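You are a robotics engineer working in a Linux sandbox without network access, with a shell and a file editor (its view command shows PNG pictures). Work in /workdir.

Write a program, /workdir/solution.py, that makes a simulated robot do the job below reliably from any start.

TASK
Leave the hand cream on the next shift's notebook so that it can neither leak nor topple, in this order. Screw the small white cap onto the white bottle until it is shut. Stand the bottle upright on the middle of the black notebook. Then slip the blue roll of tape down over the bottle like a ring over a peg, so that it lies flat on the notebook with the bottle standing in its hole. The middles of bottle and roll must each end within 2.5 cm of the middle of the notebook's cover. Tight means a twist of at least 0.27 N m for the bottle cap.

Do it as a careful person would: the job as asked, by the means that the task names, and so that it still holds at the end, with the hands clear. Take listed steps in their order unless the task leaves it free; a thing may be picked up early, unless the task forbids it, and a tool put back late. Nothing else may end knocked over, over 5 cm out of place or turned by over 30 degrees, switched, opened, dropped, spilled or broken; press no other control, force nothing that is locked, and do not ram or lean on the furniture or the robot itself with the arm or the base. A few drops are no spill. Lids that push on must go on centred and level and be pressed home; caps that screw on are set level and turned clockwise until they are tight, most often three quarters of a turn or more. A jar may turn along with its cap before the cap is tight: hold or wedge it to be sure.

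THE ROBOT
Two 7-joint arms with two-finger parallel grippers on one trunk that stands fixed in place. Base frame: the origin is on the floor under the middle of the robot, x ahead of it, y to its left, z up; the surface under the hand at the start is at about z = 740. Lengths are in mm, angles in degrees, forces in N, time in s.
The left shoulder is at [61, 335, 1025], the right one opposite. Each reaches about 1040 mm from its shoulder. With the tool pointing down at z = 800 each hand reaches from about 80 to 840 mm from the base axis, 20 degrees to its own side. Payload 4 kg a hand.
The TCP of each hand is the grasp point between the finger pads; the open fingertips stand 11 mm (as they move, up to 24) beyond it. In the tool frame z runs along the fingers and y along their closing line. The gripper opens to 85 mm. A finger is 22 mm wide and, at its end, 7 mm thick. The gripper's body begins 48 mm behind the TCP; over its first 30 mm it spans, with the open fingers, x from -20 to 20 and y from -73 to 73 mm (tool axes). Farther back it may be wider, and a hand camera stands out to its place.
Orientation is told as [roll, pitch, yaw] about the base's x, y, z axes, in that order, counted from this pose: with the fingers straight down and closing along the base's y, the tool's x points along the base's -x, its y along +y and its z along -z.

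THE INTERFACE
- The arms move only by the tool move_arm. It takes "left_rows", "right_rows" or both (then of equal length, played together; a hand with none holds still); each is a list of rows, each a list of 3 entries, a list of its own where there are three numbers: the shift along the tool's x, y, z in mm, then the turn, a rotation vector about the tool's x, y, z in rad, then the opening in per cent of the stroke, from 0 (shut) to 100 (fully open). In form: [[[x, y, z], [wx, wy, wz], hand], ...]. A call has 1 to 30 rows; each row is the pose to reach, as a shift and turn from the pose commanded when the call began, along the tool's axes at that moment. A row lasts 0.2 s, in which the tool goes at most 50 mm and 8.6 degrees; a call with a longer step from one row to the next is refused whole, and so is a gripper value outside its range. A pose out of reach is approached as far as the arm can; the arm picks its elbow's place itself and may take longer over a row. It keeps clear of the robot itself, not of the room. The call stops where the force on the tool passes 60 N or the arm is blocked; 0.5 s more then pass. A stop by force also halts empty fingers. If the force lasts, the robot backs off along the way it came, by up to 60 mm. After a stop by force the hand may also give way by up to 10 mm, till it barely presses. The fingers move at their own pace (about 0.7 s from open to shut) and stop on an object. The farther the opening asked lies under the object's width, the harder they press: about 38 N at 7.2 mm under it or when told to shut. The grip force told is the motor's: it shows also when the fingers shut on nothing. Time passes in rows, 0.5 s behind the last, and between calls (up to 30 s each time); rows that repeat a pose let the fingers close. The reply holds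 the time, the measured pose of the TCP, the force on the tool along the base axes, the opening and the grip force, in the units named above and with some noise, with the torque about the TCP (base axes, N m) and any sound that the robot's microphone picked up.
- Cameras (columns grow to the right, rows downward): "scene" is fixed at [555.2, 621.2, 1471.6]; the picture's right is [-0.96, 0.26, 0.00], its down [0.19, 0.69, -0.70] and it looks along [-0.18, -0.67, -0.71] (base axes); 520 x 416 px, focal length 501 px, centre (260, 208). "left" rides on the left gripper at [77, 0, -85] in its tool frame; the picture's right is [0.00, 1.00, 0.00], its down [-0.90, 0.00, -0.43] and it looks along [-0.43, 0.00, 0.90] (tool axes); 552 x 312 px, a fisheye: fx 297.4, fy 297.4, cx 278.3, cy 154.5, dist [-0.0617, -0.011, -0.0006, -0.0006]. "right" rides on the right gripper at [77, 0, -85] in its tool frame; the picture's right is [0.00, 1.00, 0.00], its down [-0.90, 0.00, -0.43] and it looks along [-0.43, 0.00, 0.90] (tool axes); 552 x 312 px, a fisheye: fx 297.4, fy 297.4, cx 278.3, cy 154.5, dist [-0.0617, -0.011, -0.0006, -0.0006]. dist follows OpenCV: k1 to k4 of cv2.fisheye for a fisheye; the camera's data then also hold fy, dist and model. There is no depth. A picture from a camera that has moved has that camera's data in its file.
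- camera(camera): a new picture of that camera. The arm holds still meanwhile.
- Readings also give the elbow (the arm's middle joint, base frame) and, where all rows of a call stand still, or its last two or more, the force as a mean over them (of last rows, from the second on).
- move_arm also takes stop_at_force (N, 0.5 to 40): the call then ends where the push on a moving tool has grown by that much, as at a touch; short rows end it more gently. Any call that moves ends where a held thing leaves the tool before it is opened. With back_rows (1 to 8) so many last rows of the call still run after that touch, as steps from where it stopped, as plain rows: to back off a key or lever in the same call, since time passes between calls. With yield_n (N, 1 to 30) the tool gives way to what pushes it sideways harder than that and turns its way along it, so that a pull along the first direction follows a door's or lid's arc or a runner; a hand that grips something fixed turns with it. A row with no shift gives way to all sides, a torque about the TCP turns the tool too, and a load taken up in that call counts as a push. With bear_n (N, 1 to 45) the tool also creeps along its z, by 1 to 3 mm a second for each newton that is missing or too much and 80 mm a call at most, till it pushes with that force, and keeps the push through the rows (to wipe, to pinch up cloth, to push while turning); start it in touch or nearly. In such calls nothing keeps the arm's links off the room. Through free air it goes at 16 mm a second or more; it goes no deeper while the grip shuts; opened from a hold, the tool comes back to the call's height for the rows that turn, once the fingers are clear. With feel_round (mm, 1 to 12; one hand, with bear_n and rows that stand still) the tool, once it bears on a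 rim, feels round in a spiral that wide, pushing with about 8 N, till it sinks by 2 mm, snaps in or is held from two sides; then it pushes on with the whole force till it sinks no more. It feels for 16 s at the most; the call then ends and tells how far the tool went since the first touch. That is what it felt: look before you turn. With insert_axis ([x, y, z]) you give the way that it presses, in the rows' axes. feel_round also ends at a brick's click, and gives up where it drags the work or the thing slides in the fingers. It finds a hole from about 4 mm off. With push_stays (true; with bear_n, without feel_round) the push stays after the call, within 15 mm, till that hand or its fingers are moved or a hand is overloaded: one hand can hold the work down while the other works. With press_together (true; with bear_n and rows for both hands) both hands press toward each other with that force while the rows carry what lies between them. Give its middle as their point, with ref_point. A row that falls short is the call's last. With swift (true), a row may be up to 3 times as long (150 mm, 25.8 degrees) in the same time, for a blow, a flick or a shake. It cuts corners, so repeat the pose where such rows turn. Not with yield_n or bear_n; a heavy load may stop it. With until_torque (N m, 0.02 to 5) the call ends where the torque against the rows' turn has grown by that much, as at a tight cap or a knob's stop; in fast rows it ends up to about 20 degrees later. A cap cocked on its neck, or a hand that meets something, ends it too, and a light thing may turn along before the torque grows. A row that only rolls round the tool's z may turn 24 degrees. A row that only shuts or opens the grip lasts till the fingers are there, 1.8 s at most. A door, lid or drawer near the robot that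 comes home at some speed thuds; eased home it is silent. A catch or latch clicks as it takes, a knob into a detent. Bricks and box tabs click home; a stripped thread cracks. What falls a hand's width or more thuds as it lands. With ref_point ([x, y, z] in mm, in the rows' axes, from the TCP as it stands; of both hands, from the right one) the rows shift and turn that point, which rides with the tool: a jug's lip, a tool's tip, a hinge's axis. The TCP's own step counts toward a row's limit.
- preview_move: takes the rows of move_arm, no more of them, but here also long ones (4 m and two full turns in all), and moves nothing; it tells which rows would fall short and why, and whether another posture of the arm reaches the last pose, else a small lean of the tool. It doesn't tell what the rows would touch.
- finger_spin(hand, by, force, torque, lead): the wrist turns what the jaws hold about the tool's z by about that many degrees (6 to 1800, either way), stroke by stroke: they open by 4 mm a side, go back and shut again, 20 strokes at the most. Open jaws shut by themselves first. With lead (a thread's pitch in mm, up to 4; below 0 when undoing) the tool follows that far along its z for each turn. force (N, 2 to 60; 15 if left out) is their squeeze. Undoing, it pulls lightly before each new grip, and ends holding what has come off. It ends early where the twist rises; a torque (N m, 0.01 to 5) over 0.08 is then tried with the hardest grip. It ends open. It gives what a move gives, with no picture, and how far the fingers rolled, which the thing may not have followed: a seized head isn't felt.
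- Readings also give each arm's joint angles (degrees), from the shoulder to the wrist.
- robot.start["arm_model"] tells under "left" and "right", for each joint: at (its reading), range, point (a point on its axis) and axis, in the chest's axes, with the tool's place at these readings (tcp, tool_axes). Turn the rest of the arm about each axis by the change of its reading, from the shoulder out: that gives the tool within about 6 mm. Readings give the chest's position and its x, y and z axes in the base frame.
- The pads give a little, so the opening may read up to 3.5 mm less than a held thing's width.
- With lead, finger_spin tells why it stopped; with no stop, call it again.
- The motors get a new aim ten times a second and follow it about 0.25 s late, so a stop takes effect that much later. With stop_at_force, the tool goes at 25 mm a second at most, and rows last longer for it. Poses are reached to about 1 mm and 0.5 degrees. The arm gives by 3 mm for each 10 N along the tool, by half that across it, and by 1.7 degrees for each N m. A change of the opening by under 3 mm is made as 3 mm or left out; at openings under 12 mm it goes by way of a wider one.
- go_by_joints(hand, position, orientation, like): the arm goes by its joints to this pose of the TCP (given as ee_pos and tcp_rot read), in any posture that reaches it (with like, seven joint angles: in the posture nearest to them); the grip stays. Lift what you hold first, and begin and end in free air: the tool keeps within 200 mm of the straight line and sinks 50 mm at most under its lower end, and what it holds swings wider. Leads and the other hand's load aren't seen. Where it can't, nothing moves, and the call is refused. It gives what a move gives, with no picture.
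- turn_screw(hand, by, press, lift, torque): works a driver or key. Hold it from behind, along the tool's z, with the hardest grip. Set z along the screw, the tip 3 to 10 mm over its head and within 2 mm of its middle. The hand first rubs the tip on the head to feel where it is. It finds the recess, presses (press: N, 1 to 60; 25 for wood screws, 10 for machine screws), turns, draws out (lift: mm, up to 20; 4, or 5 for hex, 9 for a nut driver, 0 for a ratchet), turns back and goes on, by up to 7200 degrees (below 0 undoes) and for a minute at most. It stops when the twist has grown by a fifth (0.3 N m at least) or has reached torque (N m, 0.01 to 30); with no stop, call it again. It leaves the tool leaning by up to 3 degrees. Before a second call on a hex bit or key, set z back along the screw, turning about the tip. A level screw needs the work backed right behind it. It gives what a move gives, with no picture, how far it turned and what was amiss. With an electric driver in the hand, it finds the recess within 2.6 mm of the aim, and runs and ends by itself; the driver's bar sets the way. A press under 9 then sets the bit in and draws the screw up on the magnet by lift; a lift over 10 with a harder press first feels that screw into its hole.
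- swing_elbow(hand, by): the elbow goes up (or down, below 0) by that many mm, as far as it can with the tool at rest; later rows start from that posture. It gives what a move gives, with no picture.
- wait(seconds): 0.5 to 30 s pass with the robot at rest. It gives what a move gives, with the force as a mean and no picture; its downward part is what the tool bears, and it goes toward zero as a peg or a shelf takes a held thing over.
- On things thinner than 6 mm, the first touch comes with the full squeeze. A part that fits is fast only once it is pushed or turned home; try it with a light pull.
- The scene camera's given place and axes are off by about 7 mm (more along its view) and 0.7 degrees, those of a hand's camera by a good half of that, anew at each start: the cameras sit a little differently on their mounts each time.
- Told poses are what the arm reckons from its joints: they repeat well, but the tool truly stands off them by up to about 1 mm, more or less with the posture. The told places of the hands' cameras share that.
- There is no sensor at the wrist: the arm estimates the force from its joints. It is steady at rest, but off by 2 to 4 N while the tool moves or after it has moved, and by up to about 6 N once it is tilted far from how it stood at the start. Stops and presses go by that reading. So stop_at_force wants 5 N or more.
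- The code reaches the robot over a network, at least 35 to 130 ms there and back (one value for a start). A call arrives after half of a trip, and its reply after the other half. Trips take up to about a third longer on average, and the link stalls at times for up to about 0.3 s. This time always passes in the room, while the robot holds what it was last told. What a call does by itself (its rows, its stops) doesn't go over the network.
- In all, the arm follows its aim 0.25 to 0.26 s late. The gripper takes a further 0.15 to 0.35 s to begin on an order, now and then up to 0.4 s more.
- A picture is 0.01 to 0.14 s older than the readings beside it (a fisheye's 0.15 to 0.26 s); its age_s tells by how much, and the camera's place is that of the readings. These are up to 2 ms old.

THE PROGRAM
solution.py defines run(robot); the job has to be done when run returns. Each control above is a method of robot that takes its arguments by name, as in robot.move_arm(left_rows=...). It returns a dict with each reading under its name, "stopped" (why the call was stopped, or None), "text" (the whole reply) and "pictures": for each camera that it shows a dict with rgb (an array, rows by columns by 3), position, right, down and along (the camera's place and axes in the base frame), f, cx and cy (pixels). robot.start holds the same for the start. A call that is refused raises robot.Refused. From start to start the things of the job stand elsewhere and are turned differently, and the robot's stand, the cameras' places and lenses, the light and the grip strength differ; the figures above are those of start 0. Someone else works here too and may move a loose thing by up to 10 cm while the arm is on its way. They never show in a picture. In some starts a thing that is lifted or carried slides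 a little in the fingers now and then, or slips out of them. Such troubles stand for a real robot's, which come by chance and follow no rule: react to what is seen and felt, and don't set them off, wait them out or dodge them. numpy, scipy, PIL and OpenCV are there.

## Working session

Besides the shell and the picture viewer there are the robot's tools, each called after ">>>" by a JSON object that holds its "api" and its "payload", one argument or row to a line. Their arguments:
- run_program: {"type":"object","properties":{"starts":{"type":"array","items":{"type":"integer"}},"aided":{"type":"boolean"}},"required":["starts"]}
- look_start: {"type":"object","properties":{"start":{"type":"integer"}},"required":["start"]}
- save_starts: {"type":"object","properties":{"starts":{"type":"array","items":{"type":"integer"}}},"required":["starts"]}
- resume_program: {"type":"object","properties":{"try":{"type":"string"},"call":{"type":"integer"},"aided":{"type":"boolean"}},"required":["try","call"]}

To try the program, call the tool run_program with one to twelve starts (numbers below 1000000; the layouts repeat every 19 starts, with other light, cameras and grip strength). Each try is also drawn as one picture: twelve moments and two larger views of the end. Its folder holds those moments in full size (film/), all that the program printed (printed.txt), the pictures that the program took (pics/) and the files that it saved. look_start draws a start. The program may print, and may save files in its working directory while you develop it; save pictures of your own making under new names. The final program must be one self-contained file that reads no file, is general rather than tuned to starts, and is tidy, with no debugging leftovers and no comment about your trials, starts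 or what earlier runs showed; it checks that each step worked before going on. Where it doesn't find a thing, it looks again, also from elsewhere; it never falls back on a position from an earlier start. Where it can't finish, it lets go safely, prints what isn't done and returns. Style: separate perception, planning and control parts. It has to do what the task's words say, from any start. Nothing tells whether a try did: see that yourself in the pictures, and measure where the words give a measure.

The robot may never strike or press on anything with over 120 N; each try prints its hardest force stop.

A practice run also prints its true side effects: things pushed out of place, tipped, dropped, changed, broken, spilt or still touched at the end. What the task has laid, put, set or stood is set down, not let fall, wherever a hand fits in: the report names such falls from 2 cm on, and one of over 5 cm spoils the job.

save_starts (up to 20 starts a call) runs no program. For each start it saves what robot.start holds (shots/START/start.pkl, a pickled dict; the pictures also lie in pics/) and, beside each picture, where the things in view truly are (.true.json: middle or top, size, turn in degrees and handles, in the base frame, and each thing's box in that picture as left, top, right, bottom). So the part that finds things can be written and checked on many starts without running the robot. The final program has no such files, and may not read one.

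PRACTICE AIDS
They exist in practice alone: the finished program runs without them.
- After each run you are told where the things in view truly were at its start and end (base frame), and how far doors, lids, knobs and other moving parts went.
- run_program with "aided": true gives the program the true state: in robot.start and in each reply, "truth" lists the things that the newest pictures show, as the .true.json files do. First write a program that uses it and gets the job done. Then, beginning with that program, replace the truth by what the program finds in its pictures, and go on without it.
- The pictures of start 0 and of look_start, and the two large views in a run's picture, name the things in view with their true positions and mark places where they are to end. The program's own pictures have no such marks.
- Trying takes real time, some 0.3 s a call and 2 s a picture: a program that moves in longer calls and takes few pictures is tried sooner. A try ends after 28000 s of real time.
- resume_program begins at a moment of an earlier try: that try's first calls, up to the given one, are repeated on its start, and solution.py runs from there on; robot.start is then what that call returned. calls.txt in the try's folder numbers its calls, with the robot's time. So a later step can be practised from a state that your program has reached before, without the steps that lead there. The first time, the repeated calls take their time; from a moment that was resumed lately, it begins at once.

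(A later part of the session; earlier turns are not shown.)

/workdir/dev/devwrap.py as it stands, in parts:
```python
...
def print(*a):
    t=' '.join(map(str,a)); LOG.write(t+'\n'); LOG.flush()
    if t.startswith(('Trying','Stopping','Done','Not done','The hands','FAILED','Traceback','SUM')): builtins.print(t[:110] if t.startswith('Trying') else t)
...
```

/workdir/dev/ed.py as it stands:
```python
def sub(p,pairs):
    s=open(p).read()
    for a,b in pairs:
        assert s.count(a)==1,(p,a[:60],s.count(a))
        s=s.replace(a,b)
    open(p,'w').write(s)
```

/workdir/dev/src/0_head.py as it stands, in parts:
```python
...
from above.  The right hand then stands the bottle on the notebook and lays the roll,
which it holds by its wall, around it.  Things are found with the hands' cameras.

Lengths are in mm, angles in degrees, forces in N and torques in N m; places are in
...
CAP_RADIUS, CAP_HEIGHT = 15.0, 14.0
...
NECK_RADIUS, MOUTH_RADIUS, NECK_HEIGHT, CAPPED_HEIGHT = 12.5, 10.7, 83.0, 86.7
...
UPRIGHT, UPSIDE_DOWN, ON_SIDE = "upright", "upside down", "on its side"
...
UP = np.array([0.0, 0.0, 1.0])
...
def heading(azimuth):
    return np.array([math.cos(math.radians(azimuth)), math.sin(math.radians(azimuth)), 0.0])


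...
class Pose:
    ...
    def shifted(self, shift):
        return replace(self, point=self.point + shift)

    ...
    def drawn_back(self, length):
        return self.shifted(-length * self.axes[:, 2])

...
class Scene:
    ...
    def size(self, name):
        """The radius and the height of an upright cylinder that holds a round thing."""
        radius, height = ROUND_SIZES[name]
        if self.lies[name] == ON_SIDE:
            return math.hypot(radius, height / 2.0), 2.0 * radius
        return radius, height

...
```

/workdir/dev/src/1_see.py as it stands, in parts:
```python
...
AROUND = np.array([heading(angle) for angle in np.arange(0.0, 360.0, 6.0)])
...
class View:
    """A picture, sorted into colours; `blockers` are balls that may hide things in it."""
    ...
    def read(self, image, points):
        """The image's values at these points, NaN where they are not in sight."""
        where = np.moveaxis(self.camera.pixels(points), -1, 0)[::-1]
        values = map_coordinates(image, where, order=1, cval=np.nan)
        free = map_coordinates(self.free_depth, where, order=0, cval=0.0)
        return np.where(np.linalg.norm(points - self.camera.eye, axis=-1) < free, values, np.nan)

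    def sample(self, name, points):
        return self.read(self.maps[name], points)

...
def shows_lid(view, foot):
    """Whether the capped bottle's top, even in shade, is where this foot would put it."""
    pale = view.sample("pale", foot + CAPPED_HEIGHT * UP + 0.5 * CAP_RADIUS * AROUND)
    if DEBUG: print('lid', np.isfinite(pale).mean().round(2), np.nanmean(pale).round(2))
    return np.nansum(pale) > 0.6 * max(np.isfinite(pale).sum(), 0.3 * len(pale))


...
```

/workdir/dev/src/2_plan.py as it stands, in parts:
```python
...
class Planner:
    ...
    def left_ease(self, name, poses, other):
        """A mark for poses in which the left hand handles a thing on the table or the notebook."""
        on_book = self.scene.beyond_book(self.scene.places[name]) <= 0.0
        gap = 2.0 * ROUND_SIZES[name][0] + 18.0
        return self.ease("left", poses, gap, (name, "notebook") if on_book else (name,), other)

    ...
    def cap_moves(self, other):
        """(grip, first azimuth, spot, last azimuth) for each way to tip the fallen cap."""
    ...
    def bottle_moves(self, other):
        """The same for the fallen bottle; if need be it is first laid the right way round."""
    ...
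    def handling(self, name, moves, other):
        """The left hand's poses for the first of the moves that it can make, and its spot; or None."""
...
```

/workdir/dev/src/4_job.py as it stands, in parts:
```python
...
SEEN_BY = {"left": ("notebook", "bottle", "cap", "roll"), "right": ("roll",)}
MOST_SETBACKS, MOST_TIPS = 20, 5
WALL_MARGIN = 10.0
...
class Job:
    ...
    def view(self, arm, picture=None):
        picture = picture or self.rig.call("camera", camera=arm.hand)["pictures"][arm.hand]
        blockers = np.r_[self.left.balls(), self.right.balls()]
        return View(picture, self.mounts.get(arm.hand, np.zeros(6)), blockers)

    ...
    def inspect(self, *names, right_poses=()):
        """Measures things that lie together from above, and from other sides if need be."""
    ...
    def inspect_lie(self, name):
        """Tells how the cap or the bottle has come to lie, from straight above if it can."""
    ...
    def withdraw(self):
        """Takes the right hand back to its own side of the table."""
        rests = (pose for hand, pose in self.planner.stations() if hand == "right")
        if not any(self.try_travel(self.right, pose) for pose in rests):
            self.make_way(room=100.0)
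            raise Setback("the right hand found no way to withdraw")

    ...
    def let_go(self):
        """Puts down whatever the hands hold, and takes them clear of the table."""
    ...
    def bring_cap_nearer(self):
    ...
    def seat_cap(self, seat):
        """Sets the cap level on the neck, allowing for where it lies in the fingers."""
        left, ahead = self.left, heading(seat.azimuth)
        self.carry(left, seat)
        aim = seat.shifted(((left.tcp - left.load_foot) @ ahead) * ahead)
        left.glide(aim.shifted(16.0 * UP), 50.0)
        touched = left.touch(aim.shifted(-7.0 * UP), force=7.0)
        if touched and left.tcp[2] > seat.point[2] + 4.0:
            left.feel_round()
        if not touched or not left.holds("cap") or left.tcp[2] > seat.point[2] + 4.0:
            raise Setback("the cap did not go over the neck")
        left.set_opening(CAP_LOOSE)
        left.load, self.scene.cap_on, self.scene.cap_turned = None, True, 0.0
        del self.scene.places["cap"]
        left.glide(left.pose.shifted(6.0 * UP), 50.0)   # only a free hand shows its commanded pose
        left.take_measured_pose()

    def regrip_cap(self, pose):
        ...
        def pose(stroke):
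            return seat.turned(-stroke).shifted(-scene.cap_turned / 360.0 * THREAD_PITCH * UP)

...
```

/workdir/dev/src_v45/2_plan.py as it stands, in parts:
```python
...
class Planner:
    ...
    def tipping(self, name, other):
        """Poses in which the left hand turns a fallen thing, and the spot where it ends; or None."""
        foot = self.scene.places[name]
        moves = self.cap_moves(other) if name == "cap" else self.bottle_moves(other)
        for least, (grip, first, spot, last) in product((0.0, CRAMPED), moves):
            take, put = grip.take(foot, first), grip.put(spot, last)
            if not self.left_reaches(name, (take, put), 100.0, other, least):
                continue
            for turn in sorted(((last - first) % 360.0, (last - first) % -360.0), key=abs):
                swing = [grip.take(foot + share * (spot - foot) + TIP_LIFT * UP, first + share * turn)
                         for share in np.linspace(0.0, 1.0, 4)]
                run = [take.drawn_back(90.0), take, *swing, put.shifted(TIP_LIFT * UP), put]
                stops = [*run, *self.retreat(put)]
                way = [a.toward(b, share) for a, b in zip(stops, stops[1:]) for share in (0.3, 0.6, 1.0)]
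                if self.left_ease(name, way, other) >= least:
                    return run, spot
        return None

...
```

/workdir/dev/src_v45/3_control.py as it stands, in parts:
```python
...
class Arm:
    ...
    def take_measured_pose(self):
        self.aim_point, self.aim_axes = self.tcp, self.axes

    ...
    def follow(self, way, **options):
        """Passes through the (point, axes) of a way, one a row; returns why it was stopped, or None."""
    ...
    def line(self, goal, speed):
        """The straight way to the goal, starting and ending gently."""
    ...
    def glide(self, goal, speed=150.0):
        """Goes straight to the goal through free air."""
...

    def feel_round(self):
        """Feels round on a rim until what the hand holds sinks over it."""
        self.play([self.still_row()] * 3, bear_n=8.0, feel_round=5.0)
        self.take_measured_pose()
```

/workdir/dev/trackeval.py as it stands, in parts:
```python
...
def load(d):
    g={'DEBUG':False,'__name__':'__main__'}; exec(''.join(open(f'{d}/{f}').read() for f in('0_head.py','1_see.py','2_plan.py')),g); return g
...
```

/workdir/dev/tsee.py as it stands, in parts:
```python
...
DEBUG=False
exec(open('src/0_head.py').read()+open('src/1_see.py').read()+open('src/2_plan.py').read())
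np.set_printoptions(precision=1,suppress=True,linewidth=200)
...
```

```bash
cd /workdir/dev; export OMP_NUM_THREADS=1 OPENBLAS_NUM_THREADS=1; python - <<'E'
from ed import sub
sub('src/1_see.py',[
('''    pale = view.sample("pale", foot + CAPPED_HEIGHT * UP + 0.5 * CAP_RADIUS * AROUND)
    if DEBUG: print('lid', np.isfinite(pale).mean().round(2), np.nanmean(pale).round(2))
    return np.nansum(pale) > 0.6 * max(np.isfinite(pale).sum(), 0.3 * len(pale))
''','''    top = foot + CAPPED_HEIGHT * UP
    lid, cover = (view.sample("light", top + share * CAP_RADIUS * AROUND) for share in (0.5, 1.8))
    if DEBUG: print('lid', np.isfinite(lid).mean().round(2), (np.nanmedian(lid) / np.nanmedian(cover)).round(2))
    return np.sum(lid > 1.5 * np.nanmedian(cover)) > 0.6 * max(np.isfinite(lid).sum(), 0.3 * len(lid))
''')])
sub('src/3_control.py',[
('''    def feel_round(self):''','''    def come_free(self):
        """Rises a little out of touch, as only a free hand shows its commanded pose."""
        self.follow(self.line(self.pose.shifted(6.0 * UP), 15.0))
        self.take_measured_pose()

    def feel_round(self):''')])
sub('src/4_job.py',[
('''        left.glide(left.pose.shifted(6.0 * UP), 50.0)   # only a free hand shows its commanded pose
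        left.take_measured_pose()
''','''        left.come_free()
'''),("MOST_SETBACKS, MOST_TIPS = 20, 5","MOST_SETBACKS, MOST_TIPS = 30, 5")])
E
python - <<'E'
import pickle,warnings,numpy as np,collections
warnings.simplefilter('ignore')
DEBUG=False
exec(''.join(open(f'src/{f}').read() for f in('0_head.py','1_see.py')))
c=collections.Counter()
for d in pickle.load(open('/tmp/lidset.pkl','rb')):
    v=View(d['pic'],d['mount'],d['balls'])
    for off in (0,5,10,15,20,25):
        for a in range(0,360,60): c[off,bool(shows_lid(v,d['foot']+off*heading(a)))]+=1
print(sorted(c.items()))
E
timeout 300 python mock.py 0 38 | cut -c1-200; ./build.sh final; python lint.py
```

```text
[((0, True), 270), ((5, True), 270), ((10, False), 16), ((10, True), 254), ((15, False), 162), ((15, True), 108), ((20, False), 240), ((20, True), 30), ((25, False), 266), ((25, True), 4)]
bad 0 of 38
1776 ../solution.py
unused ['_', '__init__']
undefined []
False False False 111
```

```bash
cd /workdir/dev; export OMP_NUM_THREADS=1 OPENBLAS_NUM_THREADS=1; awk 'length>108{print FILENAME": "FNR": "$0}' ../solution.py; cat lint.py; diff <(cat src_v4/*.py | grep -v 'if DEBUG') ../solution.py | grep '^[<>]' | cut -c1-125 | head -210
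```

```text
../solution.py: 822:         return all(self.left_ease(name, [pose, pose.drawn_back(approach)], other) >= least for pose in poses)
../solution.py: 857:         foot, height, firsts = self.scene.places["cap"], self.scene.size("cap")[1] / 2.0, range(-120, 151, 30)
../solution.py: 870:         return self.handling(name, self.cap_moves(other) if name == "cap" else self.bottle_moves(other), other)
import ast,re,collections
src=open('/workdir/solution.py').read(); t=ast.parse(src)
defs=set()
for n in ast.walk(t):
    if isinstance(n,(ast.FunctionDef,ast.ClassDef)): defs.add(n.name)
    if isinstance(n,ast.Name) and isinstance(n.ctx,ast.Store): defs.add(n.id)
    if isinstance(n,ast.Attribute) and isinstance(n.ctx,ast.Store): defs.add(n.attr)
    if isinstance(n,(ast.Import,ast.ImportFrom)): defs|={a.asname or a.name for a in n.names}
used={n.id for n in ast.walk(t) if isinstance(n,ast.Name) and isinstance(n.ctx,ast.Load)}|{n.attr for n in ast.walk(t) if isinstance(n,ast.Attribute) and isinstance(n.ctx,ast.Load)}
print('unused',sorted(defs-used))
import builtins
args={a.arg for n in ast.walk(t) if isinstance(n,ast.arguments) for a in n.args+n.kwonlyargs+[x for x in(n.vararg,n.kwarg) if x]}|{n.name for n in ast.walk(t) if isinstance(n,ast.ExceptHandler)}
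print('undefined',sorted({n.id for n in ast.walk(t) if isinstance(n,ast.Name) and isinstance(n.ctx,ast.Load)}-defs-args-set(dir(builtins))))
for f in ast.walk(t):
    if isinstance(f,ast.FunctionDef):
        loads={n.id for n in ast.walk(f) if isinstance(n,ast.Name) and isinstance(n.ctx,ast.Load)}
        st={n.id for n in ast.walk(f) if isinstance(n,ast.Name) and isinstance(n.ctx,ast.Store)}|{a.arg for a in f.args.args}
        u=[x for x in st-loads if not x.startswith('_') and x!='self']
        if u: print(f.name,u)
print('debug' in src.lower(), 'truth' in src, 'open(' in src, max(map(len,src.split('\n'))))
< from scipy.ndimage import map_coordinates
> from scipy.ndimage import binary_fill_holes, map_coordinates
>     cap_top: float | None = None    # the azimuth of its top, if it is known to have been laid so
>         if name == "cap":
>             self.cap_top = None
< LEAST_SCORE, LEAST_SUPPORT = 0.62, 0.45
> LEAST_SCORE, LEAST_SUPPORT, GOOD_SUPPORT = 0.62, 0.45, 0.62
<         self.maps = {"blue": blue, "plain": plain,
<                      "white": plain * ramp(blues, 1.2, 1.7), "light": blues / 1.5,
<                      "pale": plain * ramp(blues, 0.85, 1.3),
>         pale = plain * ramp(blues, 0.85, 1.3)
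>         self.maps = {"blue": blue, "plain": plain, "white": plain * ramp(blues, 1.2, 1.7),
>                      "light": blues / 1.5, "light or plain": (blues / 1.5 + plain) / 2.0,
>                      "pale": pale, "pale-rimmed": np.maximum(pale, plain * binary_fill_holes(pale > 0.5)),
<     "cap either way up": Shape("pale", "light", 4.0, CAP, CAP_HEIGHT),
>     "cap either way up": Shape("pale-rimmed", "light", 4.0, CAP, CAP_HEIGHT),
<     fits = [refine(view, shape, foot + [x, y, 0.0], ranging=ranging) for x, y in product(shifts, shifts)]
>     starts = [foot + [x, y, 0.0] for x, y in product(shifts, shifts)]
>     fits = [refine(view, shape, start, ranging=ranging) for start in starts]
>     if shape.edge_map == "light" and max(fit.support for fit in fits) < GOOD_SUPPORT:
>         in_shade = replace(shape, edge_map="light or plain")
>         fits += [refine(view, in_shade, start, ranging=ranging) for start in starts]
<     pale = view.sample("pale", foot + CAPPED_HEIGHT * UP + 0.5 * CAP_RADIUS * AROUND)
<     return np.nansum(pale) > 0.6 * max(np.isfinite(pale).sum(), 0.3 * len(pale))
>     top = foot + CAPPED_HEIGHT * UP
>     lid, cover = (view.sample("light", top + share * CAP_RADIUS * AROUND) for share in (0.5, 1.8))
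>     return np.sum(lid > 1.5 * np.nanmedian(cover)) > 0.6 * max(np.isfinite(lid).sum(), 0.3 * len(lid))
> CAP_AS_IT_LIES = (((0.0, 0.0, 19.2), 90.0), ((-4.0, 0.0, 22.3), 62.0))  # its middle and the dip
<     def cap_moves(self, other, top_side):
>     def cap_moves(self, other):
>             top = self.scene.cap_top
<                       if top_side is None or heading(first) @ heading(top_side) > 0.0]
>                       if top is None or heading(first) @ heading(top) > 0.0]
<     def tipping(self, name, other, top_side=None):
<         """Poses in which the left hand turns a fallen thing, and the spot where it ends; or None."""
>     def cap_shifts(self, other):
>         """The same for taking the cap, as it lies, to where the left hand works with ease."""
>         foot, height, firsts = self.scene.places["cap"], self.scene.size("cap")[1] / 2.0, range(-120, 151, 30)
>         if self.scene.lies["cap"] == ON_SIDE:
>             firsts = self.scene.turns["cap"] + np.array([0, 180, -15, 15, 165, 195])
>         spots = [np.array([self.scene.wall - back, y, TABLE_Z])
>                  for y, back in product((240, 160, 320, 400), (300, 370, 230))]
>         spots = [spot for spot in spots
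>                  if all(self.scene.beyond(name, spot)[0] > 90.0 for name in self.scene.places)]
>         for (middle, dip), first in product(CAP_AS_IT_LIES, firsts):
>             grip = Tipping(middle, (height, dip), (height, dip))
>             if self.left_ease("cap", [grip.take(foot, first)], other) >= CRAMPED:
>                 yield from product([grip], [first], spots, (first, 70, -70))
> 
>     def tipping(self, name, other):
>         return self.handling(name, self.cap_moves(other) if name == "cap" else self.bottle_moves(other), other)
> 
>     def handling(self, name, moves, other):
>         """The left hand's poses for the first of the moves that it can make, and its spot; or None."""
<         moves = self.cap_moves(other, top_side) if name == "cap" else self.bottle_moves(other)
<                          for share in np.linspace(0.0, 1.0, 4)]
>                          for share in np.linspace(0.0, 1.0, 4 + int(distance(foot, spot) / 150.0))]
<     def cap_within_reach(self, other):
<         return self.cap_grip(other) and (self.scene.lies["cap"] == UPRIGHT or self.tipping("cap", other))
>     def cap_within_reach(self, foot, hold):
>         """Whether the left hand can fetch the cap while the right one holds the bottle there."""
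>         if self.scene.cap_on:
>             return True
>         then = Planner(self.chains, replace(self.scene, places={**self.scene.places, "bottle": foot}))
>         holder = self.holder(hold)
>         return then.cap_grip(holder) and (self.scene.lies["cap"] == UPRIGHT or then.tipping("cap", holder))
> 
>     def holder(self, hold):
>         """Balls that cover the right arm as it holds the bottle."""
>         chain = self.chains["right"]
>         return chain.balls(chain.solve(hold), 2 * BOTTLE_RADIUS)
<         """A mark for how well the left hand can fetch the cap and screw it on there."""
>         """A mark for how well the left hand can screw the cap on there."""
<         left, right = self.chains["left"], self.chains["right"]
<         holder = right.balls(right.solve(hold), 2 * BOTTLE_RADIUS)
<         mark = min(mark, ball_gap(left.balls(left.solve(over), 40.0), holder[:LINK_BALLS]) / 40.0 - 1.0)
<         then = Planner(self.chains, replace(self.scene, places={**self.scene.places, "bottle": foot}))
<         if mark >= 0.0 and "cap" in self.scene.places and not then.cap_within_reach(holder):
<             return -1.0
<         return mark
>         left, links = self.chains["left"], self.holder(hold)[:LINK_BALLS]
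>         return min(mark, ball_gap(left.balls(left.solve(over), 40.0), links) / 40.0 - 1.0)
> 
>     def can_cap(self, foot, hold):
>         return self.capping_ease(foot, hold) >= 0.0 and self.cap_within_reach(foot, hold)
<         fitting = (pose for pose in poses if self.scene.cap_tight or self.capping_ease(foot, pose) >= 0.0)
>         fitting = (pose for pose in poses if self.scene.cap_tight or self.can_cap(foot, pose))
<         """A free place, and the hold there, at which the bottle can be capped."""
<         here = self.scene.places["bottle"]
<         for foot in self.free_spots():
<             for azimuth in (80, 60, 100):
<                 pose = side_grip(foot, azimuth)
<                 if (self.ease("right", [pose], 85.0, spare=("bottle",)) >= 0.5
<                         and self.capping_ease(foot, pose) >= 0.3
<                         and self.carry_ease(hold, pose, self.bottle_lift(here, foot)) >= CRAMPED):
>         """A free place, and the hold there, at which the bottle can be capped.
> 
>         If the cap is out of reach with each of them, it is one that leaves room round the cap.
>         """
>         here, roomy = self.scene.places["bottle"], []
>         for foot, azimuth in product(self.free_spots(), (80, 60, 100)):
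>             pose = side_grip(foot, azimuth)
>             if (self.ease("right", [pose], 85.0, spare=("bottle",)) >= 0.5
>                     and self.capping_ease(foot, pose) >= 0.3
>                     and self.carry_ease(hold, pose, self.bottle_lift(here, foot)) >= CRAMPED):
>                 if self.cap_within_reach(foot, pose):
<         raise Unfinished("there is no place at which both hands can work on the bottle")
>                 if distance(foot, self.scene.places["cap"]) > 160.0:
>                     roomy.append((foot, pose))
>         if not roomy:
>             raise Unfinished("there is no place at which both hands can work on the bottle")
>         return roomy[0]
>             self.take_measured_pose()
>     def come_free(self):
>         """Rises a little out of touch, as only a free hand shows its commanded pose."""
>         self.follow(self.line(self.pose.shifted(6.0 * UP), 15.0))
>         self.take_measured_pose()
> 
< MOST_SETBACKS, MOST_TIPS = 20, 5
> MOST_SETBACKS, MOST_TIPS = 30, 5
<         """Tells from straight above how the cap or the bottle has come to lie."""
<         self.watch(self.scene.places[name], 226.0 + ROUND_SIZES[name][1], views=TOP_VIEWS)
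<         self.measure(self.left, name, 45.0)
>         """Tells how the cap or the bottle has come to lie, from straight above if it can."""
>         known = self.scene.places[name]
>         self.watch(known, 226.0 + ROUND_SIZES[name][1], views=TOP_VIEWS)
>         if name not in self.look(self.left, name):
>             self.inspect(name)
>         if distance(known, self.scene.places[name]) > 45.0:
>             raise Setback(f"the {name} has moved")
<     def make_way(self, right_poses):
<         """Takes the left hand aside if it is near these poses of the right one."""
<         sweep = np.concatenate([self.right.balls(), *self.planner.sweep(right_poses)])
>     def make_way(self, right_poses=(), room=0.0):
>         """Takes the left hand aside if it is near the right one, or near these poses of it."""
>         sweep = np.concatenate([self.right.balls(), *self.planner.sweep(right_poses)]) + [0, 0, 0, room]
<             raise Setback("the right hand cannot withdraw")
>             self.make_way(room=100.0)
>             raise Setback("the right hand found no way to withdraw")
>     # Standing up what has fallen over
> 
>     def tip(self, name, run, spot):
>         """Turns or shifts a fallen thing with the left hand, and looks how it then lies."""
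>         left, scene, (hover, take, *swing, put) = self.left, self.scene, run
>         radius, was_upside_down = ROUND_SIZES[name][0], scene.lies[name] == UPSIDE_DOWN
>         self.travel(left, hover)
>         left.set_opening(2.0 * radius + 22.0)
>         left.glide(take.drawn_back(radius + 12.0), 100.0)
>         self.reach_for(left, name, take)
>         left.load = None
>         scene.forget(name)
>         for pose in (*swing, put.shifted(12.0 * UP)):
>             left.glide(pose, 60.0)
>             if not left.holds(name):
>                 raise Setback(f"the {name} has slid in the fingers")
>         left.touch(put.shifted(-10.0 * UP))
>         self.release(left)
>         scene.note(name, spot)
>         if was_upside_down:
>             scene.cap_top = put.azimuth
>         self.inspect_lie(name)
> 
>     def try_upright(self, name):
>         """Tips a thing for as long as it is not upright and there is room; tells whether it then is."""
>         for _ in range(MOST_TIPS):
>             plan = self.scene.lies[name] != UPRIGHT and self.planner.tipping(name, self.right.balls())
>             if not plan:
>                 break
>             self.tip(name, *plan)
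>         return self.scene.lies[name] == UPRIGHT
> 
<         """Tips a thing that has fallen over, a quarter turn at a time, until it is upright."""
<         left, scene, top_side, tips = self.left, self.scene, None, 0
<         while scene.lies[name] != UPRIGHT:
<             plan, tips = self.planner.tipping(name, self.right.balls(), top_side), tips + 1
<             if plan is None or tips > MOST_TIPS:
<                 raise Setback(f"the left hand cannot stand the {name} up where it lies")
<             (hover, take, *swing, put), spot = plan
<             top_side = put.azimuth if scene.lies[name] == UPSIDE_DOWN else None
<             self.travel(left, hover)
<             left.set_opening(2.0 * ROUND_SIZES[name][0] + 22.0)
<             left.glide(take.drawn_back(ROUND_SIZES[name][0] + 12.0), 100.0)
<             self.reach_for(left, name, take)
<             left.load = None
<             scene.forget(name)
<             for pose in (*swing, put.shifted(12.0 * UP)):
<                 left.glide(pose, 60.0)
<                 if not left.holds(name):
<                     raise Setback(f"the {name} has slid in the fingers")
<             left.touch(put.shifted(-10.0 * UP))
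<             self.release(left)
<             scene.note(name, spot)
<             self.inspect_lie(name)
>         if not self.try_upright(name):
>             raise Setback(f"the left hand cannot stand the {name} up where it lies")
> 
>     def bring_cap_nearer(self):
>         self.let_go()
>         self.withdraw()
>         self.inspect("cap")
>         other = self.right.balls()
>         plan = self.planner.handling("cap", self.planner.cap_shifts(other), other)
>         if plan is None:
>             raise Unfinished("the cap lies out of the left hand's reach")
>         self.tip("cap", *plan)
>         self.try_upright("cap")
<         if self.planner.capping_ease(self.scene.places["bottle"], self.right.pose) < 0.0:
>         if not self.planner.can_cap(self.scene.places["bottle"], self.right.pose):
>             if not self.planner.cap_within_reach(foot, hold):
>                 self.bring_cap_nearer()
```

```bash
cd /workdir/dev; export OMP_NUM_THREADS=1 OPENBLAS_NUM_THREADS=1; python - <<'E'
from ed import sub
sub('src/2_plan.py',[
('''        foot, height, firsts = self.scene.places["cap"], self.scene.size("cap")[1] / 2.0, range(-120, 151, 30)
        if self.scene.lies["cap"] == ON_SIDE:
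''','''        foot, height = self.scene.places["cap"], self.scene.size("cap")[1] / 2.0
        firsts = range(-120, 151, 30)
        if self.scene.lies["cap"] == ON_SIDE:
'''),
('''        return self.handling(name, self.cap_moves(other) if name == "cap" else self.bottle_moves(other), other)
''','''        moves = self.cap_moves(other) if name == "cap" else self.bottle_moves(other)
        return self.handling(name, moves, other)
'''),
('''        return all(self.left_ease(name, [pose, pose.drawn_back(approach)], other) >= least for pose in poses)
''','''        runs = ([pose, pose.drawn_back(approach)] for pose in poses)
        return all(self.left_ease(name, run, other) >= least for run in runs)
''')])
sub('src/4_job.py',[('''    def bring_cap_nearer(self):
        self.let_go()
        self.withdraw()
        self.inspect("cap")
''','''    def bring_cap_nearer(self):
        """Takes a cap that has rolled away to where the left hand can work on it."""
        self.let_go()
        self.withdraw()
        self.inspect_lie("cap")
''')])
sub('src/0_head.py',[('''which it holds by its wall, around it.  Things are found with the hands' cameras.
''','''which it holds by its wall, around it.  Things are found with the hands' cameras, and
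what slips, falls over or is moved is found again and taken up anew.
''')])
E
timeout 200 python mock.py 0 19 | cut -c1-200; FALL=3 timeout 200 python mock.py 0 8 | cut -c1-200;  FALL=2 timeout 150 python mock.py 0 6 | cut -c1-200; ./build.sh final; python lint.py; cp ../solution.py final_v5.py; rm -rf src_v5; cp -r src src_v5
```

```text
bad 0 of 19
bad 0 of 8
bad 0 of 6
1781 ../solution.py
unused ['_', '__init__']
undefined []
False False False 107
```

>>> {"api": "run_program", "payload": {
  "starts": [3002,3003,3004,3005,3006,3007,3008,3009,3010,3011,3012,3013]
}}

```text
start 3002: the program ran to its end; ended at 265 s after 185 calls; force stops 0; side effects: none; picture: runs/028_start3002/film.png
truly, at the start (base frame, mm): hand cream bottle middle [334.0, 25.0, 781.0], turned 133.0 degrees; notebook middle [646.0, -131.0, 746.0], turned 56.0 degrees; masking tape middle [345.0, -479.0, 752.0], turned -162.0 degrees; bottle cap middle [510.0, 270.0, 747.0], turned 90.0 degrees
truly, at the end (base frame, mm): hand cream bottle middle [642.0, -125.0, 794.0], turned 102.0 degrees; notebook middle [646.0, -131.0, 746.0], turned 56.0 degrees; masking tape middle [647.0, -130.0, 765.0], turned -132.0 degrees; bottle cap middle [642.0, -125.0, 833.0], turned -130.0 degrees
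Done: the cap is tight, the bottle stands 4 mm and the roll lies 3 mm from the notebook's middle.

start 3003: the program ran to its end; ended at 285 s after 220 calls; force stops 0; side effects: none; picture: runs/028_start3003/film.png
truly, at the start (base frame, mm): hand cream bottle middle [309.0, 143.0, 781.0], turned -124.0 degrees; notebook middle [684.0, -209.0, 746.0], turned -131.0 degrees; masking tape middle [363.0, -224.0, 752.0], turned 162.0 degrees; bottle cap middle [560.0, 220.0, 747.0], turned 90.0 degrees
truly, at the end (base frame, mm): hand cream bottle middle [683.0, -209.0, 794.0], turned -173.0 degrees; notebook middle [684.0, -209.0, 746.0], turned -131.0 degrees; masking tape middle [689.0, -216.0, 765.0], turned 151.0 degrees; bottle cap middle [683.0, -209.0, 832.0], turned -165.0 degrees
Done: the cap is tight, the bottle stands 2 mm and the roll lies 7 mm from the notebook's middle.

start 3004: the program ran to its end; ended at 268 s after 190 calls; force stops 0; side effects: none; picture: runs/028_start3004/film.png
truly, at the start (base frame, mm): hand cream bottle middle [362.0, 358.0, 781.0], turned 48.0 degrees; notebook middle [645.0, 110.0, 746.0], turned 71.0 degrees; masking tape middle [403.0, -449.0, 752.0], turned -95.0 degrees; bottle cap middle [510.0, 320.0, 747.0], turned 90.0 degrees
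truly, at the end (base frame, mm): hand cream bottle middle [645.0, 112.0, 794.0], turned 27.0 degrees; notebook middle [645.0, 110.0, 746.0], turned 71.0 degrees; masking tape middle [652.0, 106.0, 765.0], turned -80.0 degrees; bottle cap middle [645.0, 112.0, 832.0], turned -167.0 degrees
Done: the cap is tight, the bottle stands 1 mm and the roll lies 9 mm from the notebook's middle.

start 3005: the program ran to its end; ended at 275 s after 173 calls; force stops 0; side effects: none; picture: runs/028_start3005/film.png
truly, at the start (base frame, mm): hand cream bottle middle [462.0, 147.0, 781.0], turned -89.0 degrees; notebook middle [576.0, -96.0, 746.0], turned -122.0 degrees; masking tape middle [452.0, -526.0, 752.0], turned 156.0 degrees; bottle cap middle [510.0, 220.0, 747.0], turned 90.0 degrees
truly, at the end (base frame, mm): hand cream bottle middle [576.0, -96.0, 794.0], turned -99.0 degrees; notebook middle [576.0, -96.0, 746.0], turned -122.0 degrees; masking tape middle [584.0, -101.0, 765.0], turned -157.0 degrees; bottle cap middle [576.0, -96.0, 833.0], turned -139.0 degrees
Done: the cap is tight, the bottle stands 1 mm and the roll lies 10 mm from the notebook's middle.

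start 3006: the program ran to its end; ended at 259 s after 161 calls; force stops 0; side effects: none; picture: runs/028_start3006/film.png
truly, at the start (base frame, mm): hand cream bottle middle [501.0, 98.0, 781.0], turned 55.0 degrees; notebook middle [682.0, 80.0, 746.0], turned 9.0 degrees; masking tape middle [522.0, -245.0, 752.0], turned 25.0 degrees; bottle cap middle [510.0, 270.0, 747.0], turned 90.0 degrees
truly, at the end (base frame, mm): hand cream bottle middle [682.0, 80.0, 794.0], turned 25.0 degrees; notebook middle [682.0, 80.0, 746.0], turned 8.0 degrees; masking tape middle [673.0, 75.0, 765.0], turned 24.0 degrees; bottle cap middle [682.0, 80.0, 832.0], turned -166.0 degrees
Done: the cap is tight, the bottle stands 1 mm and the roll lies 12 mm from the notebook's middle.

start 3007: the program ran to its end; ended at 545 s after 349 calls; force stops 0; side effects: none; picture: runs/028_start3007/film.png
truly, at the start (base frame, mm): hand cream bottle middle [594.0, 236.0, 781.0], turned -138.0 degrees; notebook middle [456.0, -220.0, 746.0], turned 8.0 degrees; masking tape middle [282.0, -300.0, 752.0], turned -6.0 degrees; bottle cap middle [510.0, 270.0, 747.0], turned 90.0 degrees
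truly, at the end (base frame, mm): hand cream bottle middle [457.0, -219.0, 794.0], turned -117.0 degrees; notebook middle [456.0, -220.0, 746.0], turned 8.0 degrees; masking tape middle [464.0, -224.0, 765.0], turned -4.0 degrees; bottle cap middle [457.0, -219.0, 832.0], turned 163.0 degrees
Trying again: the cap has slid in the fingers.
Trying again: the cap has slid in the fingers.
Trying again: the cap has slid in the fingers.
Done: the cap is tight, the bottle stands 1 mm and the roll lies 8 mm from the notebook's middle.

start 3008: the program ran to its end; ended at 248 s after 169 calls; force stops 0; side effects: none; picture: runs/028_start3008/film.png
truly, at the start (base frame, mm): hand cream bottle middle [475.0, -14.0, 781.0], turned -89.0 degrees; notebook middle [693.0, -170.0, 746.0], turned 99.0 degrees; masking tape middle [632.0, -363.0, 752.0], turned 58.0 degrees; bottle cap middle [560.0, 220.0, 747.0], turned 90.0 degrees
truly, at the end (base frame, mm): hand cream bottle middle [693.0, -170.0, 794.0], turned -129.0 degrees; notebook middle [693.0, -170.0, 746.0], turned 99.0 degrees; masking tape middle [684.0, -175.0, 765.0], turned 56.0 degrees; bottle cap middle [693.0, -170.0, 832.0], turned -176.0 degrees
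Done: the cap is tight, the bottle stands 0 mm and the roll lies 10 mm from the notebook's middle.

start 3009: the program ran to its end; ended at 273 s after 196 calls; force stops 0; side effects: none; picture: runs/028_start3009/film.png
truly, at the start (base frame, mm): hand cream bottle middle [722.0, 257.0, 781.0], turned 110.0 degrees; notebook middle [541.0, -43.0, 746.0], turned -133.0 degrees; masking tape middle [701.0, -358.0, 752.0], turned 128.0 degrees; bottle cap middle [560.0, 320.0, 747.0], turned 90.0 degrees
truly, at the end (base frame, mm): hand cream bottle middle [543.0, -48.0, 794.0], turned 150.0 degrees; notebook middle [541.0, -43.0, 746.0], turned -133.0 degrees; masking tape middle [538.0, -59.0, 765.0], turned 171.0 degrees; bottle cap middle [543.0, -48.0, 832.0], turned -146.0 degrees
Done: the cap is tight, the bottle stands 4 mm and the roll lies 15 mm from the notebook's middle.

start 3010: the program ran to its end; ended at 596 s after 354 calls; force stops 0; side effects: none; picture: runs/028_start3010/film.png
truly, at the start (base frame, mm): hand cream bottle middle [474.0, -51.0, 781.0], turned -3.0 degrees; notebook middle [677.0, 98.0, 746.0], turned 146.0 degrees; masking tape middle [245.0, -209.0, 752.0], turned -164.0 degrees; bottle cap middle [510.0, 270.0, 747.0], turned 90.0 degrees
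truly, at the end (base frame, mm): hand cream bottle middle [677.0, 100.0, 794.0], turned -53.0 degrees; notebook middle [677.0, 98.0, 746.0], turned 146.0 degrees; masking tape middle [674.0, 93.0, 765.0], turned 74.0 degrees; bottle cap middle [677.0, 100.0, 833.0], turned -140.0 degrees
Trying again: the left hand was stopped (left hand): the held thing left the tool; the commanded pose is now the measured one.
Trying again: the cap had to be brought nearer first.
Done: the cap is tight, the bottle stands 2 mm and the roll lies 6 mm from the notebook's middle.

start 3011: the program ran to its end; ended at 280 s after 191 calls; force stops 0; side effects: none; picture: runs/028_start3011/film.png
truly, at the start (base frame, mm): hand cream bottle middle [459.0, 190.0, 781.0], turned 99.0 degrees; notebook middle [483.0, -123.0, 746.0], turned 132.0 degrees; masking tape middle [643.0, -383.0, 752.0], turned -43.0 degrees; bottle cap middle [510.0, 270.0, 747.0], turned 90.0 degrees
truly, at the end (base frame, mm): hand cream bottle middle [482.0, -122.0, 794.0], turned 100.0 degrees; notebook middle [483.0, -123.0, 746.0], turned 132.0 degrees; masking tape middle [491.0, -127.0, 765.0], turned 6.0 degrees; bottle cap middle [482.0, -122.0, 833.0], turned -129.0 degrees
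Trying again: the roll is not where it was.
Done: the cap is tight, the bottle stands 0 mm and the roll lies 9 mm from the notebook's middle.

start 3012: the program ran to its end; ended at 356 s after 248 calls; force stops 0; side effects: none; picture: runs/028_start3012/film.png
truly, at the start (base frame, mm): hand cream bottle middle [288.0, 132.0, 781.0], turned -25.0 degrees; notebook middle [628.0, -217.0, 746.0], turned 27.0 degrees; masking tape middle [333.0, -299.0, 752.0], turned -131.0 degrees; bottle cap middle [510.0, 220.0, 747.0], turned 90.0 degrees
truly, at the end (base frame, mm): hand cream bottle middle [625.0, -215.0, 794.0], turned -75.0 degrees; notebook middle [628.0, -217.0, 746.0], turned 27.0 degrees; masking tape middle [635.0, -220.0, 765.0], turned -129.0 degrees; bottle cap middle [625.0, -215.0, 832.0], turned -155.0 degrees
Trying again: the bottle has slid in the fingers.
Trying again: the bottle has slid in the fingers.
Done: the cap is tight, the bottle stands 3 mm and the roll lies 10 mm from the notebook's middle.

start 3013: the program ran to its end; ended at 326 s after 223 calls; force stops 0; side effects: none; picture: runs/028_start3013/film.png
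truly, at the start (base frame, mm): hand cream bottle middle [583.0, 300.0, 781.0], turned 71.0 degrees; notebook middle [329.0, -18.0, 746.0], turned 38.0 degrees; masking tape middle [515.0, -425.0, 752.0], turned -101.0 degrees; bottle cap middle [510.0, 220.0, 747.0], turned 90.0 degrees
truly, at the end (base frame, mm): hand cream bottle middle [330.0, -15.0, 794.0], turned 132.0 degrees; notebook middle [329.0, -18.0, 746.0], turned 38.0 degrees; masking tape middle [338.0, -14.0, 765.0], turned -43.0 degrees; bottle cap middle [330.0, -15.0, 833.0], turned -157.0 degrees
Trying again: the roll has moved.
Trying again: the roll has slid in the fingers.
Done: the cap is tight, the bottle stands 3 mm and the roll lies 7 mm from the notebook's middle.
```

```bash
cd /workdir/dev; export OMP_NUM_THREADS=1 OPENBLAS_NUM_THREADS=1; cat ends.py; python ends.py 028; cmp ../solution.py final_v5.py && echo same
```

```text
import glob,sys
from PIL import Image, ImageDraw
ds=sorted(glob.glob(f'/workdir/runs/{sys.argv[1]}_*'))
W=Image.new('RGB',(4*380,3*260))
for i,d in enumerate(ds):
    f=sorted(glob.glob(d+'/pics/*.png'))[-1]
    im=Image.open(f).crop((126,10,426,210)).resize((375,250)); W.paste(im,((i%4)*380,(i//4)*260))
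    ImageDraw.Draw(W).text(((i%4)*380+5,(i//4)*260+5),d.split('/')[-1]+' '+f.split('/')[-1],fill=(255,255,0))
W.save('/tmp/h.png')
same
```

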